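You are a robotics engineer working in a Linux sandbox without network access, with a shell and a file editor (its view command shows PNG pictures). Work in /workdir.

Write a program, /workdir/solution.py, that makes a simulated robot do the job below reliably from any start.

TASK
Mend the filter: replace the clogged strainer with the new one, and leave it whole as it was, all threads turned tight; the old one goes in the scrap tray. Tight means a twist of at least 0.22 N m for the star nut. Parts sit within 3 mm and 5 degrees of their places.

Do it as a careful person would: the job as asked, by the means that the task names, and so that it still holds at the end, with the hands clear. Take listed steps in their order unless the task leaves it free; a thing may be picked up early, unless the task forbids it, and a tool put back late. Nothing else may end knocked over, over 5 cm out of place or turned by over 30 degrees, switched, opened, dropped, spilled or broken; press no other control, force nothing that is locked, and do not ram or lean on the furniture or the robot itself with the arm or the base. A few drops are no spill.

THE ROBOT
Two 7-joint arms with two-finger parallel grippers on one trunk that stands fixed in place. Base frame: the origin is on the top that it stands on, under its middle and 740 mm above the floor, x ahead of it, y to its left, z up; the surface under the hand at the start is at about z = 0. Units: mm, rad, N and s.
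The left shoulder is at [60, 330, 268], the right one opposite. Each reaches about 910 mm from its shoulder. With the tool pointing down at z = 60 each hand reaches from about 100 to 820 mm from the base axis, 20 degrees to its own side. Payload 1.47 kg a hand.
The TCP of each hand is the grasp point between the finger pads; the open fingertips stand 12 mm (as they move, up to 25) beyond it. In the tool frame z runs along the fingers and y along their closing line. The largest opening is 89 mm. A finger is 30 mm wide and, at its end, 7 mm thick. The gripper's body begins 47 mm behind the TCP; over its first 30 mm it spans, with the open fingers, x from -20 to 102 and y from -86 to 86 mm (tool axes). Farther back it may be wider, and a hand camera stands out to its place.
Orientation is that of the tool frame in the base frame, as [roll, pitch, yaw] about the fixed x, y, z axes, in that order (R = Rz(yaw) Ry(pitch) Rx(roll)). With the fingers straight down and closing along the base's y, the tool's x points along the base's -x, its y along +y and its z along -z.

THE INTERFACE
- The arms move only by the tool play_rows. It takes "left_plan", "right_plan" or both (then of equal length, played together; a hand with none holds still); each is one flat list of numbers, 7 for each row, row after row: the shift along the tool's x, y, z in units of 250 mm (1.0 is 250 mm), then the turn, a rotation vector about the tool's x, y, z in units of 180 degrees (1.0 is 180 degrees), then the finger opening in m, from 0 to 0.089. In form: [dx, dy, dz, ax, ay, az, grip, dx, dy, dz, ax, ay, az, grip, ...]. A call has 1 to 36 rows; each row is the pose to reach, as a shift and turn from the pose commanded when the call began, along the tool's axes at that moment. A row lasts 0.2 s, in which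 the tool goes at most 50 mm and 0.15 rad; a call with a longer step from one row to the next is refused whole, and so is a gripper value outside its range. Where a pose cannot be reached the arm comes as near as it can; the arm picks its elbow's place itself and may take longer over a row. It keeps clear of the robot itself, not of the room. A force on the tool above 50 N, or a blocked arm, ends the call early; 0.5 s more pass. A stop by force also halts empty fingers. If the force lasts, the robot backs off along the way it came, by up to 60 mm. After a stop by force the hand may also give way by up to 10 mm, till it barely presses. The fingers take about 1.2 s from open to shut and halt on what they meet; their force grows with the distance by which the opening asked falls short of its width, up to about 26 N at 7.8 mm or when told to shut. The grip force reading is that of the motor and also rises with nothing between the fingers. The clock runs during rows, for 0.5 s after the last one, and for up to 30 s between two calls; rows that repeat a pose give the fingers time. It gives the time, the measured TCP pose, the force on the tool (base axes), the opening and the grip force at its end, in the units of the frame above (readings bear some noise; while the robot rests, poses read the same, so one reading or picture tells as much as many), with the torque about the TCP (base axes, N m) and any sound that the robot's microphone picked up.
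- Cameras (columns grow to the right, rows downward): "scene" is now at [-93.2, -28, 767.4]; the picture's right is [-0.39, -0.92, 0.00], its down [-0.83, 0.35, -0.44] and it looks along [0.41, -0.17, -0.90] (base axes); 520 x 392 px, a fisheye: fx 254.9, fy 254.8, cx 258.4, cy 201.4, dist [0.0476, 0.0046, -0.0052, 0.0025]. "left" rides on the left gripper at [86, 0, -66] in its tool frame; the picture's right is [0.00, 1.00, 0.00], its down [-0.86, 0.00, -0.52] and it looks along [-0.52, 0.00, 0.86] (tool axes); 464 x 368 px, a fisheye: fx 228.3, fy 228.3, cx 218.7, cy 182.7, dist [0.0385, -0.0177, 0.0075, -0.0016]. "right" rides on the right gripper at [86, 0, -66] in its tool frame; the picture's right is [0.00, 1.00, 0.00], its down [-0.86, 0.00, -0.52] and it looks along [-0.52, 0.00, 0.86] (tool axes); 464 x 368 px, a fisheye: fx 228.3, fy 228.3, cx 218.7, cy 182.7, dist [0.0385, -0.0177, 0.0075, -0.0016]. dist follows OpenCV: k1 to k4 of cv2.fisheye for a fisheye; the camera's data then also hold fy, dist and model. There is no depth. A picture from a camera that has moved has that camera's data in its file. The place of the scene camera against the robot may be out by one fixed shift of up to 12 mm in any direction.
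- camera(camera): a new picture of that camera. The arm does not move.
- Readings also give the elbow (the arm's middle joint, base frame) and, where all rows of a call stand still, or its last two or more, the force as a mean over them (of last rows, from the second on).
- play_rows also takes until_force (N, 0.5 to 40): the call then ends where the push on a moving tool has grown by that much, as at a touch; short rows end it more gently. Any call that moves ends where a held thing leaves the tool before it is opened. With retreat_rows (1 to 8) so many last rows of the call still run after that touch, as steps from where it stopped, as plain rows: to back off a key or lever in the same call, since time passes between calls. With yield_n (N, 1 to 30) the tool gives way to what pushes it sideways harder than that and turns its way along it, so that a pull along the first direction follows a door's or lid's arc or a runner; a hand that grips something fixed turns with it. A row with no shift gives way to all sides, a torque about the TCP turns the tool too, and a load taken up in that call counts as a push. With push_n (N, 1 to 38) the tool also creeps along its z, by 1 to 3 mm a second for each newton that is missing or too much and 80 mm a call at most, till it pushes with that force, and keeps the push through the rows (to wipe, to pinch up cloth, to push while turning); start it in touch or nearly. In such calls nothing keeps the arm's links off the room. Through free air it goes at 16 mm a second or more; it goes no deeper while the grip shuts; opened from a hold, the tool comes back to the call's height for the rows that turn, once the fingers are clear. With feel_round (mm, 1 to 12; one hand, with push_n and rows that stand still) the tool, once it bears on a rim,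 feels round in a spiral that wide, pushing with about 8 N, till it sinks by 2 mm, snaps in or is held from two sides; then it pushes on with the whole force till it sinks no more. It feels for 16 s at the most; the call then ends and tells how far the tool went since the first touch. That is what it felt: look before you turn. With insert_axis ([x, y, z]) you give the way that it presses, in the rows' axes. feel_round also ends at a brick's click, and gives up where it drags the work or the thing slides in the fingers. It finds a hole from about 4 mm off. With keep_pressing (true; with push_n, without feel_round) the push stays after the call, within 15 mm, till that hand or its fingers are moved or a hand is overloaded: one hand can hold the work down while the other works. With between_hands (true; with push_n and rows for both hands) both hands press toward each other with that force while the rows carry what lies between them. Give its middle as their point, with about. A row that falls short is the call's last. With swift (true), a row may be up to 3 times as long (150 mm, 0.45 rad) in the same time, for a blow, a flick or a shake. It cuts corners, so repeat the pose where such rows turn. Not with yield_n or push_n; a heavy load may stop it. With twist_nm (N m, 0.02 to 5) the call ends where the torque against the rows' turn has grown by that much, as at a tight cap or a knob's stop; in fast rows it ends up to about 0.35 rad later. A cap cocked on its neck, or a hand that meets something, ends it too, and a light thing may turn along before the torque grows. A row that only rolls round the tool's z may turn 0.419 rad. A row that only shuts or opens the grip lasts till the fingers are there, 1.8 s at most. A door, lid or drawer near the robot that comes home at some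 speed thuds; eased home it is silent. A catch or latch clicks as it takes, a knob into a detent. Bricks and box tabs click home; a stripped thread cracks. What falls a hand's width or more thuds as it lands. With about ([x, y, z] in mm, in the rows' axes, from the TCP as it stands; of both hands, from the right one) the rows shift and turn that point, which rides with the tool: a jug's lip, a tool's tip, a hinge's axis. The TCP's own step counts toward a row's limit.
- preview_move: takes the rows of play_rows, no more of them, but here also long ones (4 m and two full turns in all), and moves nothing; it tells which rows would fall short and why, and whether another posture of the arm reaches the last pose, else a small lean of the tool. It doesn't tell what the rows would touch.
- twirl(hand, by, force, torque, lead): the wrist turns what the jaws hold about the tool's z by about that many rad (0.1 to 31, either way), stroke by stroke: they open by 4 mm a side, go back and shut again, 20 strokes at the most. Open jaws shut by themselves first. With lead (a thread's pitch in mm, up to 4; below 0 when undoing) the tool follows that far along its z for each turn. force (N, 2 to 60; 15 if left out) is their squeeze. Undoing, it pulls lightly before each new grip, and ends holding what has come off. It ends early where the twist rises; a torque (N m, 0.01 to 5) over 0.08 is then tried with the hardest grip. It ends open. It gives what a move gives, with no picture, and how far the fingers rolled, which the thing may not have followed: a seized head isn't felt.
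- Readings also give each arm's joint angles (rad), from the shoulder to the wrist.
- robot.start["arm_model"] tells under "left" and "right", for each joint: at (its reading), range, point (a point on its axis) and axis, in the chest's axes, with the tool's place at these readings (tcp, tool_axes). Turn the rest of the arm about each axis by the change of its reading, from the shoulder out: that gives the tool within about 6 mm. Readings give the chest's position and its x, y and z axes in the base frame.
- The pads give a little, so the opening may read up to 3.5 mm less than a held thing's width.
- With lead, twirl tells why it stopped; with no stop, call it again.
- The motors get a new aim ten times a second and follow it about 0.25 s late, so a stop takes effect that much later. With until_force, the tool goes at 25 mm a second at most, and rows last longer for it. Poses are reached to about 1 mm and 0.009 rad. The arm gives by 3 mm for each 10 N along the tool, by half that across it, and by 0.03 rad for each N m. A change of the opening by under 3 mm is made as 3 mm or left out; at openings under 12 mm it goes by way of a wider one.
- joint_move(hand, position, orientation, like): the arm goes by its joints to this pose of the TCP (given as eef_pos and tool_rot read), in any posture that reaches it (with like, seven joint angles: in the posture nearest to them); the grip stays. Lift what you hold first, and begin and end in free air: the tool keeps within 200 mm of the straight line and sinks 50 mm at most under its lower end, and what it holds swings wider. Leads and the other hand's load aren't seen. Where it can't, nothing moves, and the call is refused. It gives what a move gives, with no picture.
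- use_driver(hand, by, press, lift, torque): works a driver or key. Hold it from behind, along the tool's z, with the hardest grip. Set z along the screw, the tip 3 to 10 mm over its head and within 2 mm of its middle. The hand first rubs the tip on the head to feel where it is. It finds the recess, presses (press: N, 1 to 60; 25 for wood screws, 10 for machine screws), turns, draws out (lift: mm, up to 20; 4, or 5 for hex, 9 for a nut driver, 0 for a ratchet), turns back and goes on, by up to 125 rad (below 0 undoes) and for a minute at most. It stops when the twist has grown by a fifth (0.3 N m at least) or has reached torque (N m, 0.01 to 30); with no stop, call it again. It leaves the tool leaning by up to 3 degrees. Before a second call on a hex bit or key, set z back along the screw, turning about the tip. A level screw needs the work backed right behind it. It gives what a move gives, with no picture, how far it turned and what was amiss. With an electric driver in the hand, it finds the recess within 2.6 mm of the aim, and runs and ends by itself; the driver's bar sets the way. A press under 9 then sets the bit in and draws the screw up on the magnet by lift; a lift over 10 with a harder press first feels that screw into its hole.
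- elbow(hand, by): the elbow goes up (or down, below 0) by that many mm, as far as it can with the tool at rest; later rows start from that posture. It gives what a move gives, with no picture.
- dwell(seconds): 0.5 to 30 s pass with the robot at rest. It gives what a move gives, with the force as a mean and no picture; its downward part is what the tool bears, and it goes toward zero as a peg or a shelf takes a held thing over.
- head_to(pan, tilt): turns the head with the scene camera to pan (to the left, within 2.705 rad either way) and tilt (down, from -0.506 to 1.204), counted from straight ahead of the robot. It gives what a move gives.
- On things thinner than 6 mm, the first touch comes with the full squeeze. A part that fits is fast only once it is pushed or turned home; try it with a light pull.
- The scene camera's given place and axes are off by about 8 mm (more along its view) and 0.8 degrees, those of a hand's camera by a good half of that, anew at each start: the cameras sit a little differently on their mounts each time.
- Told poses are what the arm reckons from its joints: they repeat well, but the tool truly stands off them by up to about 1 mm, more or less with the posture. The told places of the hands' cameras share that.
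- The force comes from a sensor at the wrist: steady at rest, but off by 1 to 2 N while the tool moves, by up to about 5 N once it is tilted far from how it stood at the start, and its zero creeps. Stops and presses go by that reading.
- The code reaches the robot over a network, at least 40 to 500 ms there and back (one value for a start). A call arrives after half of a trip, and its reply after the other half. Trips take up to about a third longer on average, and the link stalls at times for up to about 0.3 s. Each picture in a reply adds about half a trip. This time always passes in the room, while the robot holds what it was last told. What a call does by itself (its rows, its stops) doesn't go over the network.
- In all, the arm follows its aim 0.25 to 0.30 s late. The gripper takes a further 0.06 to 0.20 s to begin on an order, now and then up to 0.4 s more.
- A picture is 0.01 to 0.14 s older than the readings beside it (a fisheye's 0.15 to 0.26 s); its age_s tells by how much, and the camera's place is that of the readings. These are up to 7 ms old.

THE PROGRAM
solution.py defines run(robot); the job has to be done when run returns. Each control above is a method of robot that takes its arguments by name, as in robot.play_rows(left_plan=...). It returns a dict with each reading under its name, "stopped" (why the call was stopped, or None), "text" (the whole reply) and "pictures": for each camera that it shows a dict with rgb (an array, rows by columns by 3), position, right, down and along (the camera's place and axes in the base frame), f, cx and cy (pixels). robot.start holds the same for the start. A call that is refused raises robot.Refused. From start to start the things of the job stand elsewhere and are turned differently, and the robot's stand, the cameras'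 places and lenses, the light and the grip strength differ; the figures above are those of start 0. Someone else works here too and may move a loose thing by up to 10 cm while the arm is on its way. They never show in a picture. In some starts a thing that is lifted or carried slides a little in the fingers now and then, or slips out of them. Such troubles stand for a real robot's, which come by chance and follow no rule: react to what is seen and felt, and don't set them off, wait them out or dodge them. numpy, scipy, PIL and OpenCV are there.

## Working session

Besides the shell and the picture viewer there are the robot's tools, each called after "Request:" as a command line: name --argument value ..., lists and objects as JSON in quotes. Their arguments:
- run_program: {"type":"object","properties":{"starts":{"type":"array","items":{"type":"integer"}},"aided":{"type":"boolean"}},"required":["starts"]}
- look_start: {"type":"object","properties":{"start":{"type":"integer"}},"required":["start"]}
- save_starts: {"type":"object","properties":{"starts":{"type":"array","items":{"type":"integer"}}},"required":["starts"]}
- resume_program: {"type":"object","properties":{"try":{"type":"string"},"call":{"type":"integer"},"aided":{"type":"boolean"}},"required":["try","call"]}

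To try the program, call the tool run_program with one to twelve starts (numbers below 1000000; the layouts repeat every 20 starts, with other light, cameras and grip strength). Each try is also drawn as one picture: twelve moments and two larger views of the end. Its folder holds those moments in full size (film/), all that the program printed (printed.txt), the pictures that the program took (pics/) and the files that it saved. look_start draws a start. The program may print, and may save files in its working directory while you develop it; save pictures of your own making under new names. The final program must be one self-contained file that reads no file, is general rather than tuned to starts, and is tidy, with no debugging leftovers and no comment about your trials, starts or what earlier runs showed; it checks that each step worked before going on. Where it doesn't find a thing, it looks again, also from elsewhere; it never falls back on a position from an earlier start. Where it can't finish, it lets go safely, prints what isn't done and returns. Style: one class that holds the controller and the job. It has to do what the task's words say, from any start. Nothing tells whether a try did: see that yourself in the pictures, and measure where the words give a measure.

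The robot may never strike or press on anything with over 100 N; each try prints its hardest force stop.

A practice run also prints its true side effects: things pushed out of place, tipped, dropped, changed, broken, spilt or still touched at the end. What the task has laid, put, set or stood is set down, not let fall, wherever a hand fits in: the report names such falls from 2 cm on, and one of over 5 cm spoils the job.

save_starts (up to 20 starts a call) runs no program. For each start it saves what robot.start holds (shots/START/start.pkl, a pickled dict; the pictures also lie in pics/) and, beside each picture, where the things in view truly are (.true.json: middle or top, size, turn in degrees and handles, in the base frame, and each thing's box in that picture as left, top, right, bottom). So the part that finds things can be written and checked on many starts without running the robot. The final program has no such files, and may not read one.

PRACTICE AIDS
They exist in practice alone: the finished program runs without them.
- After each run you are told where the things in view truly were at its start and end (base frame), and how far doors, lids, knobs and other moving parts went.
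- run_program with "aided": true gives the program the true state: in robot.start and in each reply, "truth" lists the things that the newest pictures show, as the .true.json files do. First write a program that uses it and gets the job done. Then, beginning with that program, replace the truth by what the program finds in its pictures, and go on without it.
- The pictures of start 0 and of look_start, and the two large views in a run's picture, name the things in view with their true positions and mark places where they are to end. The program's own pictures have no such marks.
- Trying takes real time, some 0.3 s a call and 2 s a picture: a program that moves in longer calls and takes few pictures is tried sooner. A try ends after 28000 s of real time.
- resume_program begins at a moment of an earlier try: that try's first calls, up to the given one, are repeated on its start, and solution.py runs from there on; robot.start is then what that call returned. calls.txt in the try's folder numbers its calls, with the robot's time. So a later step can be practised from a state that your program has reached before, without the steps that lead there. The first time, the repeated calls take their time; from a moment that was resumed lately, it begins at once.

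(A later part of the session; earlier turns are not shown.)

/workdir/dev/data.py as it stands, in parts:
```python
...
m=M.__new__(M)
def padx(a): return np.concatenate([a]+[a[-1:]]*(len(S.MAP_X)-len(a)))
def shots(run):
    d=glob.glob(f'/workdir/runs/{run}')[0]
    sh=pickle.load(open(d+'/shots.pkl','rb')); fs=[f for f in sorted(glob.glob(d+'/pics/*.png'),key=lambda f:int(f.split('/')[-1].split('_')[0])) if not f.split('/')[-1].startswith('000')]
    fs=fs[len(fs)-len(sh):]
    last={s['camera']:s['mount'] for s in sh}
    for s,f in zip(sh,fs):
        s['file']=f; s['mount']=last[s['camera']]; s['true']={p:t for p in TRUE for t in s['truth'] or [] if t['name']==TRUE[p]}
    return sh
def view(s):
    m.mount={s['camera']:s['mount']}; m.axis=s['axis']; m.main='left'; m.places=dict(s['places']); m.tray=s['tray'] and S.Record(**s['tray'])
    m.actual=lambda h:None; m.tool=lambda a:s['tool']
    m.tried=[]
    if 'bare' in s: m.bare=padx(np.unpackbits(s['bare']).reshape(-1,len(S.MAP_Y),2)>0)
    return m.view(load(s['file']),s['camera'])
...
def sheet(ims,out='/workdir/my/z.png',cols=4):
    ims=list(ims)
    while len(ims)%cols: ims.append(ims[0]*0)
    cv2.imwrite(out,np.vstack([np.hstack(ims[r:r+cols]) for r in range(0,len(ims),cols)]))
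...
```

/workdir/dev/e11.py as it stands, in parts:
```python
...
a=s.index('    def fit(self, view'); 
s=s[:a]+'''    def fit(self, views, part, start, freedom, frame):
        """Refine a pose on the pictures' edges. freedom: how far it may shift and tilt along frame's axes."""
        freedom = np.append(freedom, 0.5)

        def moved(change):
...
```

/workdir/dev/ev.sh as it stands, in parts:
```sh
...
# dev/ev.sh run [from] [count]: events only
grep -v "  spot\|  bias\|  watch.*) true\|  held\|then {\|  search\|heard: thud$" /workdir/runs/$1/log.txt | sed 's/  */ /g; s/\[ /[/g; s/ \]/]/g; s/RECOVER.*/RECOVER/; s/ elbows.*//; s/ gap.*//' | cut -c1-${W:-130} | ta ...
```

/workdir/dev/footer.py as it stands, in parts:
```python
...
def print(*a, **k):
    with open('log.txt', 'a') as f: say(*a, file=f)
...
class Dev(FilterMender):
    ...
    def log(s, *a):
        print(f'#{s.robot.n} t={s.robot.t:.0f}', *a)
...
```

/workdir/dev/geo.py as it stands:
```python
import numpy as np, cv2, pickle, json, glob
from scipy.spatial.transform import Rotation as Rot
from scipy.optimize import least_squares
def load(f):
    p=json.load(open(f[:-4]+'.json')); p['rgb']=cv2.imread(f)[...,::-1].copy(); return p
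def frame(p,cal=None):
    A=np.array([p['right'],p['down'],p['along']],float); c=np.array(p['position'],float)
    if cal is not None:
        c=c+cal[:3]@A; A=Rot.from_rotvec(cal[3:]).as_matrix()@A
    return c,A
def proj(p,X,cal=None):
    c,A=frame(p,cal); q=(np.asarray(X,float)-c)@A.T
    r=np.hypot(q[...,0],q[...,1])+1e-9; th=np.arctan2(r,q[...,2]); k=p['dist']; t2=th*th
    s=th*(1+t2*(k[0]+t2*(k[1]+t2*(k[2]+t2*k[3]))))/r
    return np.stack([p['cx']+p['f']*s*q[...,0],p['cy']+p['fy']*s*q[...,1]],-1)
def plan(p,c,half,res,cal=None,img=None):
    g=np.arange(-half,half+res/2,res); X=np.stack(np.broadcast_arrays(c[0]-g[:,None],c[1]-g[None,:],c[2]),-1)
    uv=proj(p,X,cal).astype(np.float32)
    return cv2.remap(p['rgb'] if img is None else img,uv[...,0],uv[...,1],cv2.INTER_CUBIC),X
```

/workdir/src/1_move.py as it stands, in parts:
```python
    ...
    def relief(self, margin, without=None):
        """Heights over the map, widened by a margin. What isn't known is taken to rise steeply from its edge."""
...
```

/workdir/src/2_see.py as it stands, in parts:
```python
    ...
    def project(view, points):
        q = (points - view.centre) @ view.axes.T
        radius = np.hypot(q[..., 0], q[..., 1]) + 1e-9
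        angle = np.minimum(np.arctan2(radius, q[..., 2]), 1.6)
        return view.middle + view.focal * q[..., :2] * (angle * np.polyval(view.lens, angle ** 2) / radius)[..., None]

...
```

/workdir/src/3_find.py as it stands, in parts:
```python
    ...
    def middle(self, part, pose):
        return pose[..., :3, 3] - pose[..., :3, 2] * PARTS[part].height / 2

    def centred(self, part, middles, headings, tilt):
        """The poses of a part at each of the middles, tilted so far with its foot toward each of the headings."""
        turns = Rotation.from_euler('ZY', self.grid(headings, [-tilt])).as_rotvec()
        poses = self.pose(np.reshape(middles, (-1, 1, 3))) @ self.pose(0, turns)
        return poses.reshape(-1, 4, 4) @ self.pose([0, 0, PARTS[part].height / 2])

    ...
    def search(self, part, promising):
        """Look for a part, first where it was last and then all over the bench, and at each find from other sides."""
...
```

```bash
cd /workdir && cat runs/044_start107/log.txt | sed 's/  */ /g' | cut -c1-220 | head -110; cat dev/t38.py; cat dev/data.py; cat dev/footer.py
```

```text
#0 t=0 STEP transfer dome bench
#0 t=0 search dome 0.6
#4 t=291 spot dome l [350.3 9.8 235.2 -0. ] [([357.0, 10.0, 28.0], 90, 0.75), ([357.0, 10.0, 28.0], 90, 0.74)] true None
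#8 t=298 spot dome l [328.8 -25. 235.3 0.9] [([361.0, 10.0, 28.0], 90, 0.65), ([361.0, 10.0, 28.0], 90, 0.64)] true None
#8 t=298 FOUND dome [360.8 10.5 27.9] 89.9 0.65 0.66 true None
#8 t=298 choose None None elbows [76.9, 309.1, 565.0] [-99.1, -493.9, 459.0]
#8 t=298 DRAG dome None None
#8 t=298 choose None None elbows [76.9, 309.1, 565.0] [-99.1, -493.9, 459.0]
#10 t=313 choose right [339.07 107.31 51.07 0.16 0.27 0. ] elbows [-102.8, 482.0, 466.0] [-99.1, -493.9, 459.0]
#18 t=338 dragged None None
#18 t=338 search dome 0.6
#23 t=349 spot dome r [367.6 -91.4 235. 0. ] [([385.0, -158.0, 28.0], 90, 0.84), ([385.0, -158.0, 28.0], 90, 0.83)] true None
#27 t=356 spot dome r [ 356.7 -122.9 234.8 -0.9] [([385.0, -158.0, 28.0], 90, 0.77), ([385.0, -158.0, 28.0], 90, 0.76)] true None
#27 t=356 FOUND dome [ 385.1 -158.5 27.3] 89.3 0.76 0.81 true None
#29 t=364 choose left [ 380.7 -152.93 41.8 4.88 0.27 0.3 ] elbows [-103.0, 482.0, 466.0] [-94.9, -502.0, 455.0]
#33 t=375 watch dome l [ 384.49 -158.72 27.66] 89.9 (0.56, 0.79) true None
#36 t=380 watch dome l [ 384.59 -158.24 27.98] 90.4 (0.53, 0.74) true None
Trying again: the fingers met something on the way down to the dome.
#37 t=383 RECOVER {'nut': None, 'dome': None, 'new': None, 'old': None}
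#40 t=389 then {'nut': None, 'dome': None, 'new': None, 'old': None}
#40 t=389 search new 0.6
 #44 LOW ELBOW left [55.9, 627.9, 269.0] [252.7, 353.8, 257.0]
#48 t=408 spot new l [253.4 353.8 235. 0.5] [([254.0, 355.0, 36.0], 0, 0.78), ([253.0, 354.0, 36.0], 0, 0.73)] true None
#52 t=414 spot new l [246.5 309.4 235.2 1.4] [([253.0, 354.0, 36.0], 0, 0.75), ([253.0, 354.0, 36.0], 0, 0.75)] true None
#52 t=414 FOUND new [253.2 354. 35.9] 0.0 0.72 1.0 true None
#52 t=414 search dome 0.6
#57 t=424 spot dome r [ 392.1 -202.4 234.8 -0. ] [([378.0, -160.0, 28.0], 90, 0.6), ([388.0, -158.0, 28.0], 90, 0.69)] true None
#61 t=432 spot dome r [ 359.4 -122.9 234.8 -0.9] [([385.0, -159.0, 28.0], 90, 0.74), ([385.0, -159.0, 28.0], 90, 0.74)] true None
#61 t=432 FOUND dome [ 385.3 -158.8 27.2] 89.2 0.71 0.67 true None
#61 t=432 search nut 0.6
#65 t=440 spot nut r [178.7 29.1 234.9 0. ] [([179.0, 29.0, 9.0], 0, 0.93), ([179.0, 29.0, 9.0], 0, 0.93)] true None
#69 t=446 spot nut r [151.1 64. 235.1 -0.9] [([179.0, 29.0, 9.0], 0, 0.9), ([179.0, 29.0, 9.0], 0, 0.9)] true None
#69 t=446 FOUND nut [179.3 29. 9. ] 0.0 0.9 0.44 true None
#70 t=446 choose right [ 380.88 -153.25 41.8 -1.41 0.27 0.3 ] elbows [-90.1, 291.1, 522.1] [70.0, -346.0, 565.0]
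#73 t=454 watch dome r [ 385.15 -158.76 27.47] 89.7 (0.58, 0.84) true None
#76 t=458 watch dome r [ 385.04 -158.05 27.67] 90.0 (0.57, 0.8) true None
Trying again: the fingers met something on the way down to the dome.
#77 t=461 RECOVER {'nut': None, 'dome': None, 'new': None, 'old': None}
#80 t=467 then {'nut': None, 'dome': None, 'new': None, 'old': None}
#80 t=467 search new 0.6
#86 t=478 spot new l [253.1 353.8 234.7 0.5] [([253.0, 354.0, 36.0], 0, 0.73)] true None
#90 t=484 spot new l [246.4 309.6 235. 1.4] [([254.0, 354.0, 36.0], 0, 0.75), ([254.0, 354.0, 36.0], 0, 0.74)] true None
#90 t=484 FOUND new [253.3 354.1 35.9] 0.0 0.71 1.0 true None
#90 t=484 search dome 0.6
#95 t=492 spot dome r [ 392.7 -202.3 234.6 -0. ] [([388.0, -158.0, 28.0], 90, 0.7), ([377.0, -160.0, 28.0], 90, 0.62)] true None
#99 t=499 spot dome r [ 349.3 -125.1 234.8 -0.9] [([385.0, -159.0, 28.0], 90, 0.75), ([385.0, -159.0, 28.0], 90, 0.75)] true None
#99 t=499 FOUND dome [ 385.3 -158.9 27.4] 89.4 0.7 0.58 true None
#99 t=499 search nut 0.6
#103 t=508 spot nut r [179. 29. 234.7 0. ] [([179.0, 29.0, 9.0], 0, 0.93), ([179.0, 29.0, 9.0], 0, 0.93)] true None
#107 t=515 spot nut r [151.2 64. 234.8 -0.9] [([179.0, 29.0, 9.0], 0, 0.93), ([179.0, 29.0, 9.0], 0, 0.93)] true None
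#107 t=515 FOUND nut [179.3 29. 9. ] 0.0 0.92 0.45 true None
#109 t=525 choose left [ 381.34 -156.49 39.1 4.87 0. 0.3 ] elbows [-89.0, 285.9, 522.0] [5.0, -610.1, 352.0]
#113 t=535 watch dome l [ 384.85 -157.35 27.38] 89.5 (0.57, 0.84) true None
#116 t=540 watch dome l [ 384.55 -157.79 27.38] 90.0 (0.6, 0.82) true None
Trying again: the fingers met something on the way down to the dome.
#117 t=542 RECOVER {'nut': None, 'dome': None, 'new': None, 'old': None}
#120 t=548 then {'nut': None, 'dome': None, 'new': None, 'old': None}
#120 t=548 search new 0.6
#127 t=566 spot new l [253.1 354.1 234.8 0.5] [([253.0, 354.0, 36.0], 0, 0.75)] true None
#131 t=572 spot new l [246.6 309.4 234.8 1.4] [([254.0, 354.0, 36.0], 0, 0.75), ([253.0, 354.0, 36.0], 0, 0.73)] true None
#131 t=572 FOUND new [253.4 353.9 36. ] 0.0 0.73 1.0 true None
#131 t=572 search dome 0.6
#136 t=582 spot dome r [ 392.3 -202.5 235. -0. ] [([387.0, -158.0, 28.0], 90, 0.7), ([388.0, -158.0, 28.0], 90, 0.69)] true None
#140 t=590 spot dome r [ 360. -123.2 235.2 -0.9] [([385.0, -159.0, 28.0], 90, 0.78), ([385.0, -159.0, 28.0], 90, 0.78)] true None
#140 t=590 FOUND dome [ 385.1 -158.8 27.3] 89.3 0.7 0.68 true None
#140 t=590 search nut 0.6
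#144 t=598 spot nut r [179.4 29.1 235.1 0. ] [([179.0, 29.0, 9.0], 0, 0.88), ([179.0, 29.0, 9.0], 0, 0.88)] true None
#148 t=606 spot nut r [151.8 63.9 235. -0.9] [([179.0, 29.0, 9.0], 0, 0.93), ([179.0, 29.0, 9.0], 0, 0.93)] true None
#148 t=606 FOUND nut [179.4 29.1 9. ] 0.0 0.93 0.45 true None
#151 t=617 choose left [ 391.1 -195.32 39.75 1.73 0. 0. ] elbows [-114.0, 392.0, 501.2] [-100.0, -491.2, 460.2]
#155 t=625 watch dome l [ 384.81 -158.65 27.21] 89.4 (0.93, 0.86) true None
#158 t=630 watch dome l [ 384.86 -158.35 27.28] 89.6 (0.82, 0.84) true None
Trying again: the fingers met something on the way down to the dome.
#159 t=633 RECOVER {'nut': None, 'dome': None, 'new': None, 'old': None}
#162 t=640 then {'nut': None, 'dome': None, 'new': None, 'old': None}
#162 t=640 search new 0.6
#167 t=652 spot new l [253.8 353.9 234.6 0.5] [([253.0, 354.0, 36.0], 0, 0.72)] true None
#171 t=658 spot new l [246.4 309.4 234.7 1.4] [([254.0, 354.0, 36.0], 0, 0.74)] true None
#171 t=658 FOUND new [253.5 354.1 35.9] 0.0 0.71 1.0 true None
#171 t=658 search dome 0.6
#176 t=668 spot dome r [ 392.4 -202.4 235.1 -0. ] [([387.0, -158.0, 28.0], 90, 0.73), ([387.0, -158.0, 28.0], 90, 0.71)] true None
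#180 t=675 spot dome r [ 359.1 -123. 235.2 -0.9] [([385.0, -158.0, 28.0], 90, 0.76), ([385.0, -158.0, 28.0], 90, 0.76)] true None
#180 t=675 FOUND dome [ 385.1 -158.7 27.3] 89.3 0.67 0.66 true None
#180 t=675 search nut 0.6
#184 t=683 spot nut r [179.3 29.1 235.4 -0. ] [([179.0, 29.0, 9.0], 0, 0.93), ([179.0, 29.0, 9.0], 0, 0.93)] true None
#188 t=691 spot nut r [151.3 64.2 235.2 -0.9] [([180.0, 29.0, 9.0], 0, 0.96), ([180.0, 29.0, 9.0], 0, 0.96)] true None
#188 t=691 FOUND nut [179.2 29.2 9. ] 0.0 0.96 0.45 true None
#190 t=700 choose left [ 380.77 -153.15 41.8 4.87 0.27 0.3 ] elbows [-111.9, 377.9, 506.1] [-56.0, -567.0, 405.1]
#194 t=710 watch dome l [ 384.3 -157.85 27.22] 89.4 (0.52, 0.66) true None
#197 t=715 watch dome l [ 384.6 -157.52 27.59] 90.1 (0.5, 0.66) true None
Trying again: the fingers met something on the way down to the dome.
#198 t=718 RECOVER {'nut': None, 'dome': None, 'new': None, 'old': None}
#201 t=723 then {'nut': None, 'dome': None, 'new': None, 'old': None}
#201 t=723 search new 0.6
#208 t=741 spot new l [253.7 354.1 234.8 0.5] [([253.0, 354.0, 36.0], 0, 0.73), ([253.0, 354.0, 36.0], 0, 0.72)] true None
#212 t=747 spot new l [246.8 309.6 234.7 1.4] [([254.0, 354.0, 36.0], 0, 0.74), ([253.0, 354.0, 36.0], 0, 0.72)] true None
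#212 t=747 FOUND new [253.3 354. 36. ] 0.0 0.73 1.0 true None
#212 t=747 search dome 0.6
#217 t=756 spot dome r [ 392.1 -201.8 234.8 -0. ] [([378.0, -160.0, 28.0], 90, 0.62), ([379.0, -159.0, 28.0], 90, 0.55)] true None
#221 t=763 spot dome r [ 350.7 -124.3 235.2 -0.9] [([385.0, -158.0, 28.0], 90, 0.75), ([385.0, -158.0, 28.0], 90, 0.75)] true None
#221 t=763 FOUND dome [ 385.2 -158.5 27.5] 89.5 0.77 0.66 true None
#221 t=763 search nut 0.6
#225 t=772 spot nut r [179.3 29.3 235.3 0. ] [([179.0, 29.0, 9.0], 0, 0.91), ([179.0, 29.0, 9.0], 0, 0.91)] true None
#229 t=779 spot nut r [151.4 64.2 235.3 -0.9] [([180.0, 29.0, 9.0], 0, 0.92), ([180.0, 29.0, 9.0], 0, 0.92)] true None
#229 t=779 FOUND nut [179.4 29.1 9. ] 0.0 0.92 0.45 true None
#230 t=779 choose right [ 380.8 -152.97 41.8 -1.4 0.27 0.3 ] elbows [-110.8, 384.1, 505.0] [107.9, -353.1, 561.1]
#233 t=788 watch dome r [ 385.42 -158.6 27.49] 89.8 (0.61, 0.88) true None
#236 t=793 watch dome r [ 384.99 -158.37 27.74] 90.1 (0.55, 0.84) true None
#239 t=797 watch dome r [ 387.41 -158.25 27.37] 89.9 (0.68, 0.74) true None
#243 t=806 hold dome [-46.94 -1.8 29.04] [-55.46 -3.42] mid [ 389.78 -158.8 27.61] true None gap 60.7 27.3 F [-1.39 0.92 3.2 ] [(0.63, 0.6), (0.43, 0.65)]
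from data import *
sh=shots('040_start139')
st=pickle.load(open(sorted(glob.glob('/workdir/runs/040_start139/state_*.pkl'),key=lambda f:int(f.split('_')[-1][:-4]))[-1],'rb'))
sp=[s for s in sh if 'bare' in s and s['n']>220 and s['n']<260]
s=[x for x in sp if x['part']=='nut'][0]; view(s); m.fixtures=st['fixtures']; m.held=None; del m.tool
m.places['nut']=st['places']['nut']
if __name__=='__main__':
  H=m.relief(0,'new')
  o=m.grasps('new','left',True); aims=np.array([a for _,_,a in o]); hull=m.hull('left',42); c=m.clearance(aims,hull,H)
  def worst(a,hull):
    p=m.carry(m.tool(a),hull); i=(p[:,2]-H[m.cell(p)]).argmin(); return hull[i],p[i]
  for i in np.argsort(-c)[:32:4]: print(o[i][1],aims[i],c[i].round(1),*worst(aims[i],hull))
  pose=m.places['new']; mid=m.middle('new',pose); hd=np.arctan2(pose[1,2],pose[0,2]); hull=m.hull('left',82)
  for yaw in (hd+np.pi/2,hd-np.pi/2):
   for lean in (-0.55,-0.27,-0.14,0,0.14,0.27,0.55):
    for back in (12,22):
     a=np.array([*mid,yaw,lean,0]); a[:3]-=back*m.tool(a)[:3,2]
     print('end',a,m.clearance(a,hull,H).round(1),*worst(a,hull))
  print(m.ways_out('new'))
import sys,glob,pickle,json,numpy as np,cv2,importlib.util,types
sys.path.insert(0,'/workdir/dev')
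from geo import load
ns={}
exec(''.join(open(f).read() for f in sorted(glob.glob('/workdir/src/[0-9]_*.py'))),ns)
S=types.SimpleNamespace(**ns); M=S.FilterMender; PARTS=S.PARTS
np.set_printoptions(precision=2,suppress=True,linewidth=200)
TRUE={'nut':'star nut','dome':'filter dome','new':'strainer','old':'clogged strainer'}
m=M.__new__(M)
def padx(a): return np.concatenate([a]+[a[-1:]]*(len(S.MAP_X)-len(a)))
def shots(run):
    d=glob.glob(f'/workdir/runs/{run}')[0]
    sh=pickle.load(open(d+'/shots.pkl','rb')); fs=[f for f in sorted(glob.glob(d+'/pics/*.png'),key=lambda f:int(f.split('/')[-1].split('_')[0])) if not f.split('/')[-1].startswith('000')]
    fs=fs[len(fs)-len(sh):]
    last={s['camera']:s['mount'] for s in sh}
    for s,f in zip(sh,fs):
        s['file']=f; s['mount']=last[s['camera']]; s['true']={p:t for p in TRUE for t in s['truth'] or [] if t['name']==TRUE[p]}
    return sh
def view(s):
    m.mount={s['camera']:s['mount']}; m.axis=s['axis']; m.main='left'; m.places=dict(s['places']); m.tray=s['tray'] and S.Record(**s['tray'])
    m.actual=lambda h:None; m.tool=lambda a:s['tool']
    m.tried=[]
    if 'bare' in s: m.bare=padx(np.unpackbits(s['bare']).reshape(-1,len(S.MAP_Y),2)>0)
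    return m.view(load(s['file']),s['camera'])
def fixtures(sh):
    view([s for s in sh if 'bare' in s][0]); m.note_fixtures()
def draw(v,part,pose,Sc=3,half=75,label=''):
    e=m.nearest_edges(v,part,pose,2.5); px,off,w=e.pixels,e.offsets,e.weights
    c=(px.min(0)+px.max(0))/2; x0,y0=np.clip(c-half,-190,400).astype(int)
    im=cv2.copyMakeBorder(np.ascontiguousarray(v.picture['rgb'][...,::-1]),200,300,200,300,0)[y0+200:y0+200+2*half,x0+200:x0+200+2*half]
    im=cv2.resize((255*(im/255.)**0.75).astype(np.uint8),None,fx=Sc,fy=Sc,interpolation=cv2.INTER_CUBIC)
    for p,o,ww in zip(px,off,w):
        q=((p-[x0,y0]+0.5)*Sc-0.5)*16
        cv2.circle(im,(int(q[0]),int(q[1])),16,(0,255,0) if abs(o)<1 and ww>0.5 else (0,0,255),-1,cv2.LINE_AA,4)
    im=im[::-1,::-1].copy(); cv2.putText(im,label,(3,14),0,0.45,(0,255,255),1); return im
def sheet(ims,out='/workdir/my/z.png',cols=4):
    ims=list(ims)
    while len(ims)%cols: ims.append(ims[0]*0)
    cv2.imwrite(out,np.vstack([np.hstack(ims[r:r+cols]) for r in range(0,len(ims),cols)]))
def crop(v,c,half=75,size=300):
    c=np.clip(m.project(v,np.array(c,float)).astype(int),0,460)
    im=cv2.copyMakeBorder(np.ascontiguousarray(v.picture['rgb'][...,::-1]),200,300,200,300,0)[c[1]+200-half:c[1]+200+half,c[0]+200-half:c[0]+200+half]
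    return cv2.resize(im,(size,size),interpolation=cv2.INTER_CUBIC)[::-1,::-1].copy()
def whole(v,size=300):
    return cv2.resize(np.ascontiguousarray(v.picture['rgb'][...,::-1]),(size,size),interpolation=cv2.INTER_AREA)[::-1,::-1].copy()


# ======== development only
import traceback, time, pickle
TRUE = {'nut': 'star nut', 'dome': 'filter dome', 'new': 'strainer', 'old': 'clogged strainer'}
np.set_printoptions(precision=2, suppress=True, linewidth=200)


class Spy:
    def __init__(s, robot):
        s.r = robot; s.start = robot.start; s.Refused = robot.Refused; s.n = 0; s.low = 330; s.truth = robot.start.get('truth'); s.t = 0
    def __getattr__(s, name):
        def call(**kw):
            s.n += 1
            if s.n > CAP: raise KeyError('cap')
            r = getattr(s.r, name)(**kw)
            if r.get('truth'): s.truth = r['truth']
            s.t = r.get('t', s.t)
            for h in SIDE:
                e = r.get(h + '_elbow')
                if e is not None and e[2] < s.low: s.low = e[2] - 20; print(f'   #{s.n} LOW ELBOW', h, e, r[h + '_eef_pos'])
            if name == 'preview_move' and 'fall short' in r['text'] and VERBOSE > 1: print('      preview', r['text'][:130])
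            extra = r['text'].split('head pan')[-1].split('\n')[1:] if name != 'preview_move' else []
            extra = [e for e in extra if e.strip() and not e.startswith(('truth', 'left_', 'right_', 'chest'))] if name != 'camera' else []
            extra = [e for e in extra if e != r.get('stopped')]
            why = (r.get('stopped') or '')
            usual = 'as much as was asked' in why
            if extra or (why and (VERBOSE > 1 or not usual)):
                print(f'   #{s.n} t={s.t} stopped:', why[:50 if usual else 200], '|', ' / '.join(extra)[:200])
            return r
        return call


VERBOSE = 1
CAP = 1300
say = print
def print(*a, **k):
    with open('log.txt', 'a') as f: say(*a, file=f)
STATE = ''


def tilt_of(pose):
    return round(float(np.degrees(np.arccos(np.clip(pose[2, 2], -1, 1)))), 1)


class Dev(FilterMender):
    def true(s, part):
        for t in s.robot.truth or []:
            if t['name'] == TRUE.get(part, part): return '(%d %d %d t%d y%d)' % (*t['centre'], t['tilt'], t['yaw'])
    def log(s, *a):
        print(f'#{s.robot.n} t={s.robot.t:.0f}', *a)
    def mid(s, part, pose):
        return s.carry(pose, np.array([[0, 0, -PARTS[part].height / 2]]))[0]
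    def look(s, camera):
        v = super().look(camera)
        s.shots.append(dict(n=s.robot.n, camera=camera, truth=s.robot.truth, mount=s.mount[camera].copy(), held=s.held and dict(vars(s.held)),
                            tool=None if camera == 'scene' else s.tool(s.actual(camera)), places=dict(s.places), axis=dict(s.axis), tray=s.tray and dict(vars(s.tray))))
        return v
    def best_pose(s, view, part, *a, **k):
        f = super().best_pose(view, part, *a, **k); s.fits.append((round(float(f.share), 2), round(float(f.colour), 2))); return f
    def took(s):
        f, s.fits = s.fits, []; return f
    def calibrate(s, hand, top):
        v = super().calibrate(hand, top); s.log('calibrate', hand, 'from', top, len(v), 'mount', s.mount[hand] * [1, 1, 1, 1e3, 1e3, 1e3], 'axis', s.axis.get(hand), s.took()); return v
    def survey(s):
        super().survey(); s.log('survey tray', s.tray.middle, 'new', s.last_seen.get('new'), s.true('new'), s.true('nut'))
        cv2.imwrite('relief.png', s.relief(0)[::-1, ::-1].clip(0, 255).astype(np.uint8)); return True
    def watch(s, hand, part):
        near = s.places[part]; ok = super().watch(hand, part); fits = s.took(); p = s.places.get(part); s.shots[-1].update(part=part, found=p, near=near)
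        s.log('  watch', part, hand[0], *([None] if p is None else (s.mid(part, p), tilt_of(p))), max(fits), 'true', s.true(part)); return ok
    def spot(s, views, part):
        f = super().spot(views, part); s.took(); s.shots[-1].update(part=part, spot=True, bare=np.packbits(s.bare))
        s.log('  spot', part, views[-1].camera[0], s.aim[views[-1].camera][:4].round(1), [(s.mid(part, x.pose).round().tolist(), round(tilt_of(x.pose)), round(float(x.share), 2)) for x in f[:2]], 'true', s.true(part)); return f
    def borne_out(s, views, part, poses):
        f = super().borne_out(views, part, poses)
        if f: s.log('  FOUND', part, s.mid(part, f.pose).round(1), tilt_of(f.pose), round(float(f.share), 2), round(float(f.colour), 2), 'true', s.true(part))
        return f
    def start_thread(s, hand, feel):
        r = super().start_thread(hand, feel); s.log('  thread', feel, r, s.true('nut')); return r
    def choose(s, *a, **k):
        r = super().choose(*a, **k); s.log('  choose', *r, 'elbows', s.readings['left_elbow'], s.readings['right_elbow']); return r
    def show_held(s, tag):
        h = s.held; p = s.tool(s.actual(h.hand)) @ h.pose
        s.log('  ' + tag, h.part, h.pose[:3, 3], np.degrees(h.pose[:2, 2]), 'mid', s.mid(h.part, p), 'true', s.true(h.part), 'gap', s.readings[h.hand + '_finger_gap'], s.readings[h.hand + '_grasp_force'], 'F', s.force(h.hand), s.took())
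    def take_hold(s, *a):
        super().take_hold(*a); s.show_held('hold')
    def look_at_held(s):
        v = super().look_at_held(); s.show_held('held'); return v
    def persist(s, step, *a):
        s.stage += step.__name__ != 'survey'
        if s.stage < s.skip: return
        s.log('STEP', step.__name__, *a)
        if s.stage: s.snap()
        return super().persist(step, *a)
    def snap(s):
        pickle.dump({k: v for k, v in vars(s).items() if k not in ('robot', 'shots', 'fits', 'readings', 'skip', 'rng', 'dropped')}, open(f'state_{s.robot.n}.pkl', 'wb'))
    def regrip(s, hand, *a):
        if VERBOSE > 1: s.log('    regrip', s.actual(hand), s.force(hand), s.readings[hand + '_torque'], s.true('nut'))
        return super().regrip(hand, *a)
    def unscrew(s, hand):
        super().unscrew(hand); s.log('  unscrewed', s.true('nut'))
    def turn(s, hand, *a, **k):
        r = super().turn(hand, *a, **k); s.turns.append([*s.readings[hand + '_torque'], s.actual(hand)[3], *[t['yaw'] for t in s.robot.truth or [] if t['name'] == 'star nut']]); return r
    def wring(s, hand):
        s.turns = []; a = s.true('nut'); t = super().wring(hand); s.log('  wring %.3f' % t, len(s.turns), a, s.true('nut'), s.readings[hand + '_grasp_force'])
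        pickle.dump(s.turns, open(f'wring_{s.robot.n}.pkl', 'wb')); return t
    def drag_out(s, part, *a):
        s.log('  DRAG', part, s.true(part), s.true('leaflet')); super().drag_out(part, *a); s.log('  dragged', s.true(part), s.true('leaflet'))
    def hand_over(s):
        s.log('  HAND OVER'); super().hand_over(); s.show_held('handed')
    def search(s, part, p):
        if any(t['centre'][2] < -100 for t in s.robot.truth or [] if t['name'] in TRUE.values()): raise KeyError('on the floor')
        s.log('  search', part, p); r = super().search(part, p); s.searches = getattr(s, 'searches', 0) + 1
        if s.searches > 40: raise KeyError('searches')
        return r
    def recover(s, *a):
        s.log('RECOVER', {p: s.true(p) for p in PARTS}); r = super().recover(*a); s.log('   then', {p: s.true(p) for p in PARTS}); return r


def run(robot):
    job = Dev(Spy(robot)); job.fits = []; job.shots = []; job.turns = []; job.stage = job.skip = 0
    if STATE:
        vars(job).update(pickle.loads(__import__('zlib').decompress(__import__('base64').b64decode(STATE)))); job.skip, job.stage = job.stage, 0
        job.bare, job.fixtures = (np.concatenate([a] + [a[-1:]] * (len(MAP_X) - len(a))) for a in (job.bare, job.fixtures))
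        for h in SIDE:
            if abs(job.actual(h) - job.aim[h]).max() > 3: job.aim[h] = job.actual(h); job.grip[h] = job.readings[h + '_finger_gap']
    try:
        job.trial() if hasattr(job, 'trial') else job.mend()
    except Exception:
        print(traceback.format_exc()); say(traceback.format_exc()[-200:])
    job.log('END', {p: job.true(p) for p in PARTS})
    pickle.dump(job.shots, open('shots.pkl', 'wb'))
```

```bash
cd /workdir/dev && cat > t41.py <<'E'
from data import *
sh=shots('044_start107')
print([(s['n'],s['camera']) for s in sh][:14]); print(sh[0]['tray'])
ims=[]
for n in (23,27,33,36,73,155):
    s=[x for x in sh if x['n']==n][0]; v=view(s)
    im=cv2.resize(np.ascontiguousarray(v.picture['rgb'][...,::-1]),None,fx=1.3,fy=1.3,interpolation=cv2.INTER_CUBIC)
    t=m.tray; a=t.across; b=np.array([-a[1],a[0]])
    for z,col in ((0,(255,0,0)),(36,(0,255,255))):
        cs=[t.middle+65*i*a+75*j*b for i,j in ((1,1),(1,-1),(-1,-1),(-1,1),(1,1))]
        pts=np.vstack([np.linspace(p,q,30) for p,q in zip(cs,cs[1:])]); pts=np.column_stack([pts,np.full(len(pts),z)])
        for p in m.project(v,pts): cv2.circle(im,tuple(int(x) for x in (p+0.5)*1.3),1,col,-1)
    ims.append(im[::-1,::-1].copy())
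sheet(ims,cols=3)
E
python3 t41.py; grep -n "tray" ../shots/0/*/*scene*.true.json ../shots/0/*.true.json 2>/dev/null | head -3; ls ../shots | head -30
```

```text
[(4, 'left'), (8, 'left'), (23, 'right'), (27, 'right'), (33, 'left'), (36, 'left'), (48, 'left'), (52, 'left'), (57, 'right'), (61, 'right'), (65, 'right'), (69, 'right'), (73, 'right'), (76, 'right')]
{'middle': array([ 269., -162.]), 'across': array([0., 1.])}
../shots/0/pics/000_scene.true.json:1:{"time_s": 0.0, "things": [{"name": "strainer", "centre": [101.0, 130.0, 36.0], "size": [38.0, 38.0, 72.0], "yaw": -90.0, "tilt": 0, "foot_top_z": [0.0, 72.0], "box": [175, 266, 193, 284]}, {"name": "filter dome", "centre": [240.0, 50.0, 85.0], "size": [56.0, 56.0, 90.0], "yaw": -90.0, "tilt": 0, "foot_top_z": [40.0, 130.0], "box": [179, 205, 204, 234]}, {"name": "star nut", "centre": [240.0, 50.0, 139.0], "size": [40.0, 40.0, 18.0], "yaw": -90.0, "tilt": 0, "foot_top_z": [130.0, 148.0], "box": [180, 205, 195, 221]}, {"name": "clogged strainer", "centre": [240.0, 50.0, 76.0], "size": [38.0, 38.0, 72.0], "yaw": -90.0, "tilt": 0, "foot_top_z": [40.0, 112.0], "box": [188, 218, 201, 231]}, {"name": "scrap", "top": [270.0, -310.0, 4.0], "size": [124.0, 144.0], "yaw": -90.0}, {"name": "leaflet", "centre": [512.0, 32.0, 133.0], "size": [420.0, 193.0, 265.0], "yaw": -89.0, "tilt": 0, "foot_top_z": [0.0, 265.0], "box": [94, 86, 244, 205]}, {"name": "scrap tray", "centre": [270.0, -310.0, 18.0], "size": [130.0, 150.0, 35.0], "yaw": -90.0, "tilt": 0, "foot_top_z": [0.0, 35.0], "box": [268, 160, 319, 209]}]}
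0
1
10
11
12
13
14
15
16
17
18
19
2
3
4
5
6
7
8
9
```

View /workdir/my/z.png

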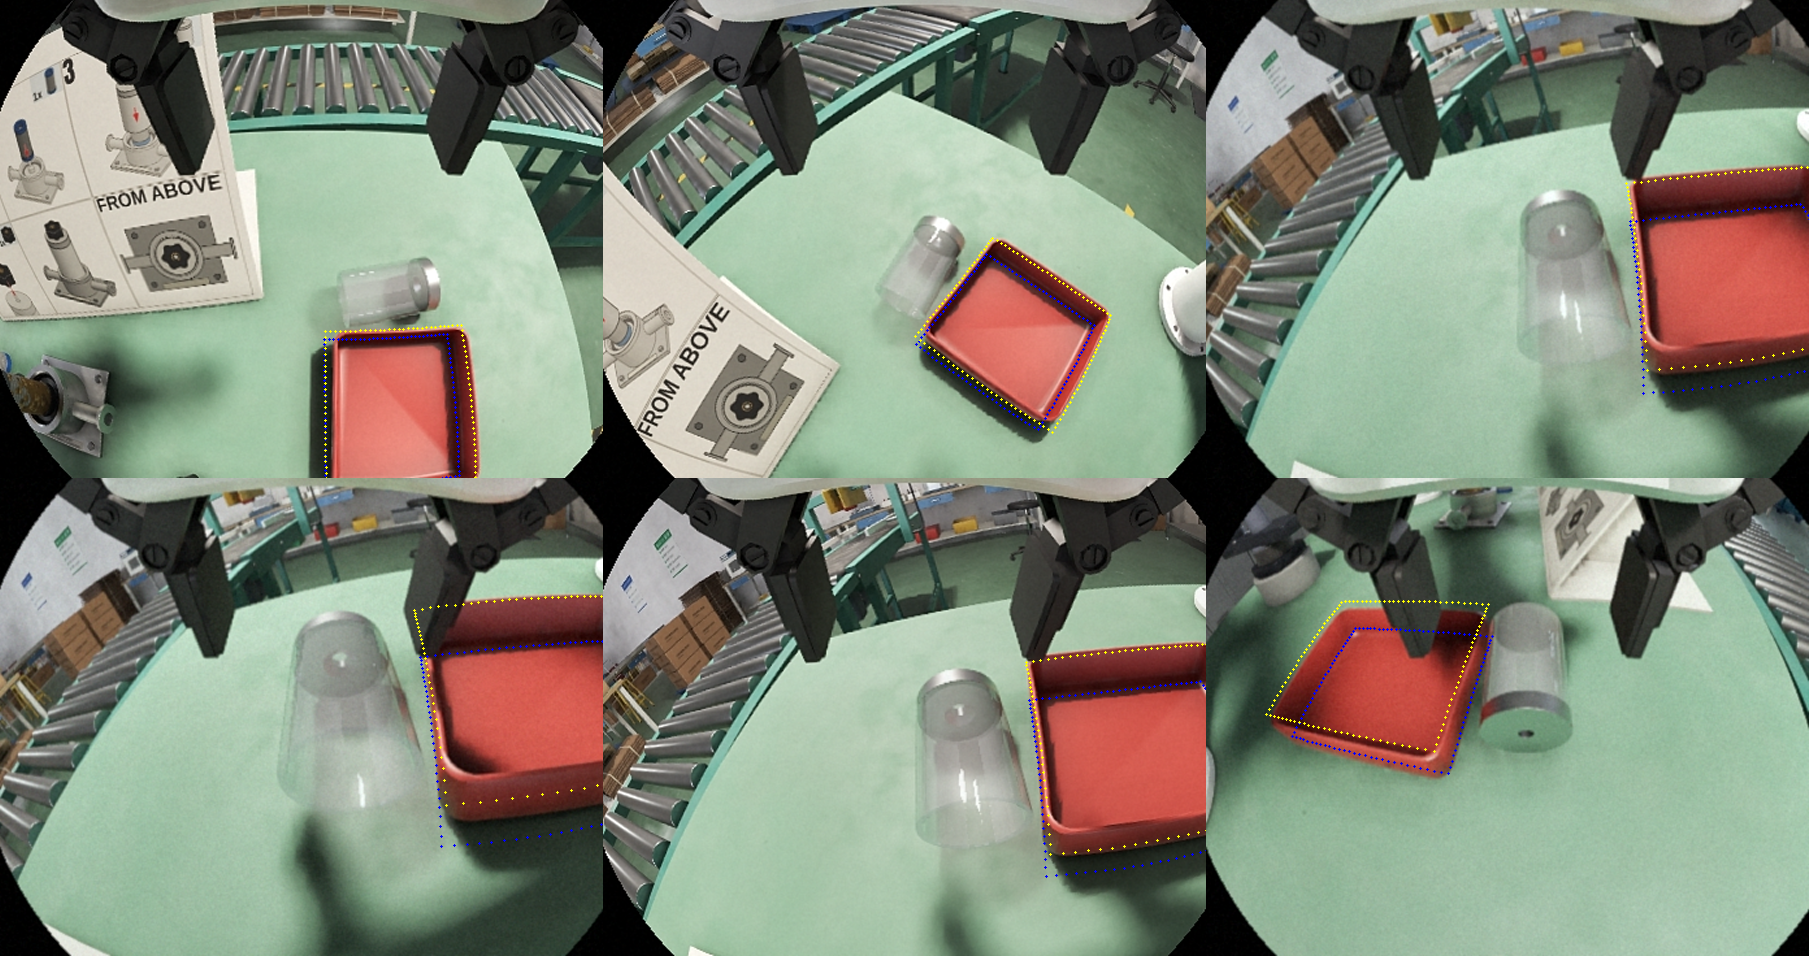

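```bash
cd /workdir/dev && cat > t42.py <<'E'
from data import *
import re,collections
g=collections.defaultdict(list)
for f in glob.glob('/workdir/runs/0[2-4]*/log.txt'):
    for l in open(f):
        k=re.search(r' (hold|handed) (\w+) .* gap ([\d.]+)',l)
        if k: g[k[2],k[1]].append((float(k[3]),f.split('/')[-2]))
for k,v in sorted(g.items()):
    v.sort(); print(k,len(v),np.percentile([x[0] for x in v],[0,5,50,95,100]),v[-4:],v[:2])
E
python3 t42.py
cat > t43.py <<'E'
from data import *
st=pickle.load(open('/workdir/my/s107.pkl','rb'))
sh=shots('044_start107')
s=[x for x in sh if x['n']==8][0]; view(s); m.fixtures=padx(st['fixtures']); m.held=None; del m.tool
print({p:m.middle(p,q) for p,q in m.places.items()}, m.axis)
s2=[x for x in sh if x['n']==23][0]
pose=m.centred('dome',[[360.8,10.5,28]],[float(sys.argv[1]) if len(sys.argv)>1 else 1.75],np.pi/2)[0]
m.places['dome']=pose; part='dome'
H=m.relief(0)
im=cv2.resize((H*2).clip(0,255).astype(np.uint8)[::-1,::-1],None,fx=3,fy=3,interpolation=0); cv2.imwrite('/workdir/my/z.png',im)
E
python3 t43.py; grep -n "DRAG\|dragged\|FOUND dome\|choose" ../runs/033_start107/log.txt | cut -c1-150 | head -20
```

```text
('dome', 'handed') 16 [53.9  53.9  55.2  56.02 56.1 ] [(56.0, '024_start7'), (56.0, '029_start28'), (56.0, '030_start31'), (56.1, '022_start1')] [(53.9, '033_start107'), (53.9, '044_start107')]
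('dome', 'hold') 153 [53.9 54.5 56.  56.2 60.7] [(56.2, '033_start101'), (56.2, '033_start109'), (56.2, '033_start109'), (60.7, '044_start107')] [(53.9, '033_start107'), (53.9, '044_start107')]
('new', 'handed') 5 [36.8  36.88 37.6  37.68 37.7 ] [(37.2, '029_start28'), (37.6, '030_start31'), (37.6, '033_start104'), (37.7, '024_start4')] [(36.8, '043_start139'), (37.2, '029_start28')]
('new', 'hold') 72 [36.4 36.7 37.6 38.1 38.2] [(38.1, '040_start137'), (38.1, '040_start138'), (38.2, '024_start8'), (38.2, '033_start101')] [(36.4, '043_start139'), (36.6, '030_start30')]
('nut', 'handed') 6 [38.2  38.25 39.1  39.98 40.  ] [(38.6, '027_start14'), (39.6, '040_start133'), (39.9, '022_start1'), (40.0, '029_start28')] [(38.2, '027_start14'), (38.4, '030_start29')]
('nut', 'hold') 139 [36.1 38.9 39.9 40.1 40.2] [(40.1, '037_start122'), (40.1, '040_start134'), (40.2, '027_start14'), (40.2, '033_start109')] [(36.1, '029_start28'), (38.2, '027_start14')]
('old', 'handed') 1 [38.1 38.1 38.1 38.1 38.1] [(38.1, '022_start1')] [(38.1, '022_start1')]
('old', 'hold') 74 [36.7 37.5 38.  38.1 38.2] [(38.1, '040_start137'), (38.1, '040_start138'), (38.2, '024_start8'), (38.2, '033_start101')] [(36.7, '029_start28'), (36.8, '030_start29')]
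{'old': array([239.63, 199.37,  76.  ]), 'new': array([253.45, 353.82,  35.95]), 'nut': array([179.01,  29.35,   9.02])} {'left': array([239.63, 199.37]), 'right': array([239.53, 198.92])}
10:#81 t=92   choose left [239.63 199.37 157.     0.     0.    -0.  ] elbows [-140.0, 480.0, 428.9] [-99.2, -494.9, 459.1]
17:#116 t=200   choose left [180.51  30.45  33.11   0.     0.     0.  ] elbows [-152.0, 361.0, 473.8] [-99.2, -494.1, 459.0]
21:#128 t=218   choose left [239.63 199.37 122.     0.     0.    -0.  ] elbows [64.1, 334.1, 566.0] [-99.2, -494.1, 459.0]
27:#144 t=243   choose left [280.09  30.64  88.52   0.    -0.     0.  ] elbows [-41.0, 518.9, 474.1] [-99.2, -494.1, 459.0]
39:#164 t=273   FOUND dome [357.5  10.4  27.5] 89.6 0.72 0.59 true None
44:#172 t=287   choose None None elbows [13.0, 389.9, 555.9] [-99.2, -494.1, 459.0]
45:#172 t=287   DRAG dome None None
46:#173 t=287   choose left [337.46   6.92  57.21   1.74   0.    -0.6 ] elbows [13.0, 389.9, 555.9] [-99.2, -494.1, 459.0]
47:#180 t=310   dragged None None
51:#189 t=324   FOUND dome [291.4  10.4  27.4] 89.4 0.7 0.63 true None
52:#190 t=324   choose left [290.88  13.35  39.37   4.89   0.     0.  ] elbows [59.9, 339.2, 565.9] [-99.2, -494.1, 459.0]
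61:#223 t=392   choose right [ 440.36 -129.33   89.66    0.     -0.      0.  ] elbows [-99.1, 495.8, 457.2] [27.9, -362.0, 561.8]
65:#235 t=408   choose right [239.63 199.37 112.     0.     0.    -0.  ] elbows [-99.1, 495.8, 457.2] [95.1, -314.9, 563.2]
71:#252 t=434   choose right [ 269.56 -161.     82.11    0.      0.      0.  ] elbows [-99.1, 495.8, 457.2] [112.7, -204.0, 533.1]
75:#267 t=452   choose left [253.31 353.89  71.93   0.52   0.    -0.  ] elbows [-99.1, 495.8, 457.2] [-113.0, -415.1, 495.2]
81:#282 t=471   choose left [240.76 199.45 221.16   0.     0.     0.  ] elbows [-137.1, 505.0, 405.9] [-113.0, -415.1, 495.2]
93:#304 t=503   FOUND dome [ 445.5 -129.7   45.1] 0.0 0.87 0.93 true None
98:#315 t=523   choose left [258.06 346.17  71.97   0.48   0.    -0.  ] elbows [-100.9, 494.1, 457.0] [-98.0, -502.0, 453.2]
104:#331 t=544   choose left [239.13 199.95 221.28   0.     0.     0.  ] elbows [-125.2, 512.0, 413.9] [-97.1, -503.0, 453.0]
109:#345 t=564   choose left [ 445.53 -129.73   82.09    1.05    0.      0.  ] elbows [-15.8, 535.1, 470.0] [-97.1, -503.0, 453.0]
```

View /workdir/my/z.png

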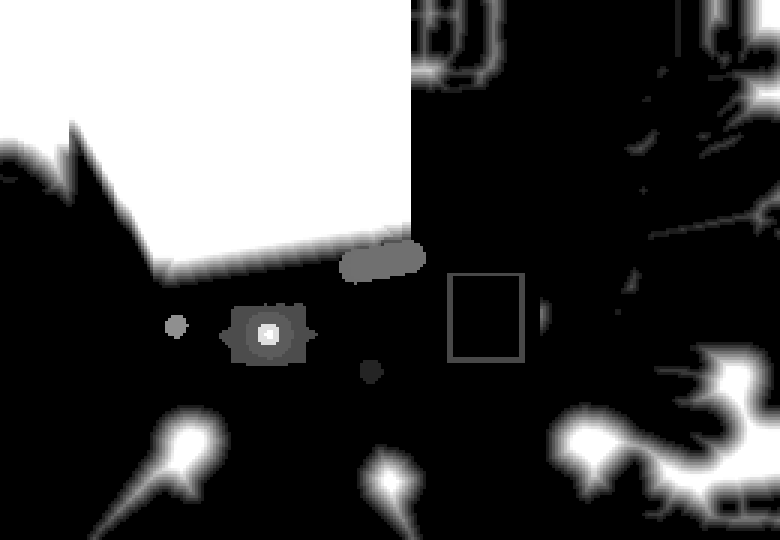

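```bash
cd /workdir && for r in 040_start139 042_start139 043_start139; do echo == $r; grep -n "DRAG\|dragged\|FOUND new\|choose\|Trying" runs/$r/log.txt | sed 's/  */ /g; s/elbows.*//' | cut -c1-130 | tail -n +1 | awk '/DRAG/{f=1} f' | head -14; done; cat dev/t39.py; cat dev/sub.py
```

```text
== 040_start139
66:#233 t=377 DRAG new None None
67:#233 t=377 choose None None 
68:#233 t=377 choose None None 
69:#233 t=377 choose None None 
70:#233 t=377 choose None None 
71:#233 t=377 choose None None 
72:#233 t=377 choose None None 
73:#233 t=377 choose None None 
74:#233 t=377 choose None None 
75:Trying again: no hand can get at the new strainer.
81:#245 t=403 FOUND new [392.4 78.7 18.6] 89.6 0.62 0.99 true None
90:#262 t=434 choose None None 
91:#262 t=434 DRAG new None None
92:#262 t=434 choose None None 
== 042_start139
8:#13 t=345 DRAG new None None
9:#13 t=345 choose None None 
10:#13 t=345 choose None None 
11:#13 t=345 choose None None 
12:#13 t=345 choose None None 
13:#13 t=345 choose None None 
14:#13 t=345 choose None None 
15:#13 t=345 choose None None 
16:#13 t=345 choose None None 
17:#15 t=356 choose right [398.81 -2.98 41.82 -1.32 0. 0.3 ] 
18:#23 t=378 dragged None None
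22:#33 t=399 FOUND new [363.8 184.5 18.8] 89.8 0.66 1.0 true None
23:#33 t=399 choose None None 
24:#33 t=399 DRAG new None None
== 043_start139
8:#13 t=346 DRAG new None None
9:#15 t=358 choose right [398.45 -2.93 41.93 -1.32 0. 0.3 ] 
10:#24 t=384 dragged None None
14:#34 t=407 FOUND new [352.4 244.2 18.9] 90.0 0.71 1.0 true None
15:#35 t=407 choose left [348.22 271.91 30.91 4.86 0. 0. ] 
24:#67 t=470 choose right [291.78 49.88 219.33 0. -0. 0. ] 
29:#82 t=498 choose left [ 360.53 -110.56 81.92 0. 0. -0. ] 
34:#97 t=518 choose left [289.96 49.38 231.5 0. -0. 0. ] 
39:#111 t=540 choose left [160.06 9.74 27.03 0. 0. -0. ] 
44:#127 t=560 choose left [289.33 49.15 176.38 1.57 -0. 0. ] 
from t38 import *
import time
m.reaches=lambda *a:True
def travel(h,a,o): raise KeyError((h,a,o))
m.travel=travel
ch=M.choose
def choose(options,hull,without,lift):
    r=ch(m,options,hull,without,lift); print(len(options),without,r); return r
m.choose=choose
t=time.time()
try: m.drag_out('new','left')
except KeyError as e: print(e,time.time()-t)
def sub(f,a,b,n=1):
    f='/workdir/'+f; s=open(f).read(); assert a in s,(f,a); open(f,'w').write(s.replace(a,b) if n==0 else s.replace(a,b,n))
def swap(f,a,b,new):
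    f='/workdir/'+f; s=open(f).read(); i=s.index(a); j=s.index(b,i); open(f,'w').write(s[:i]+new+s[j:])
```

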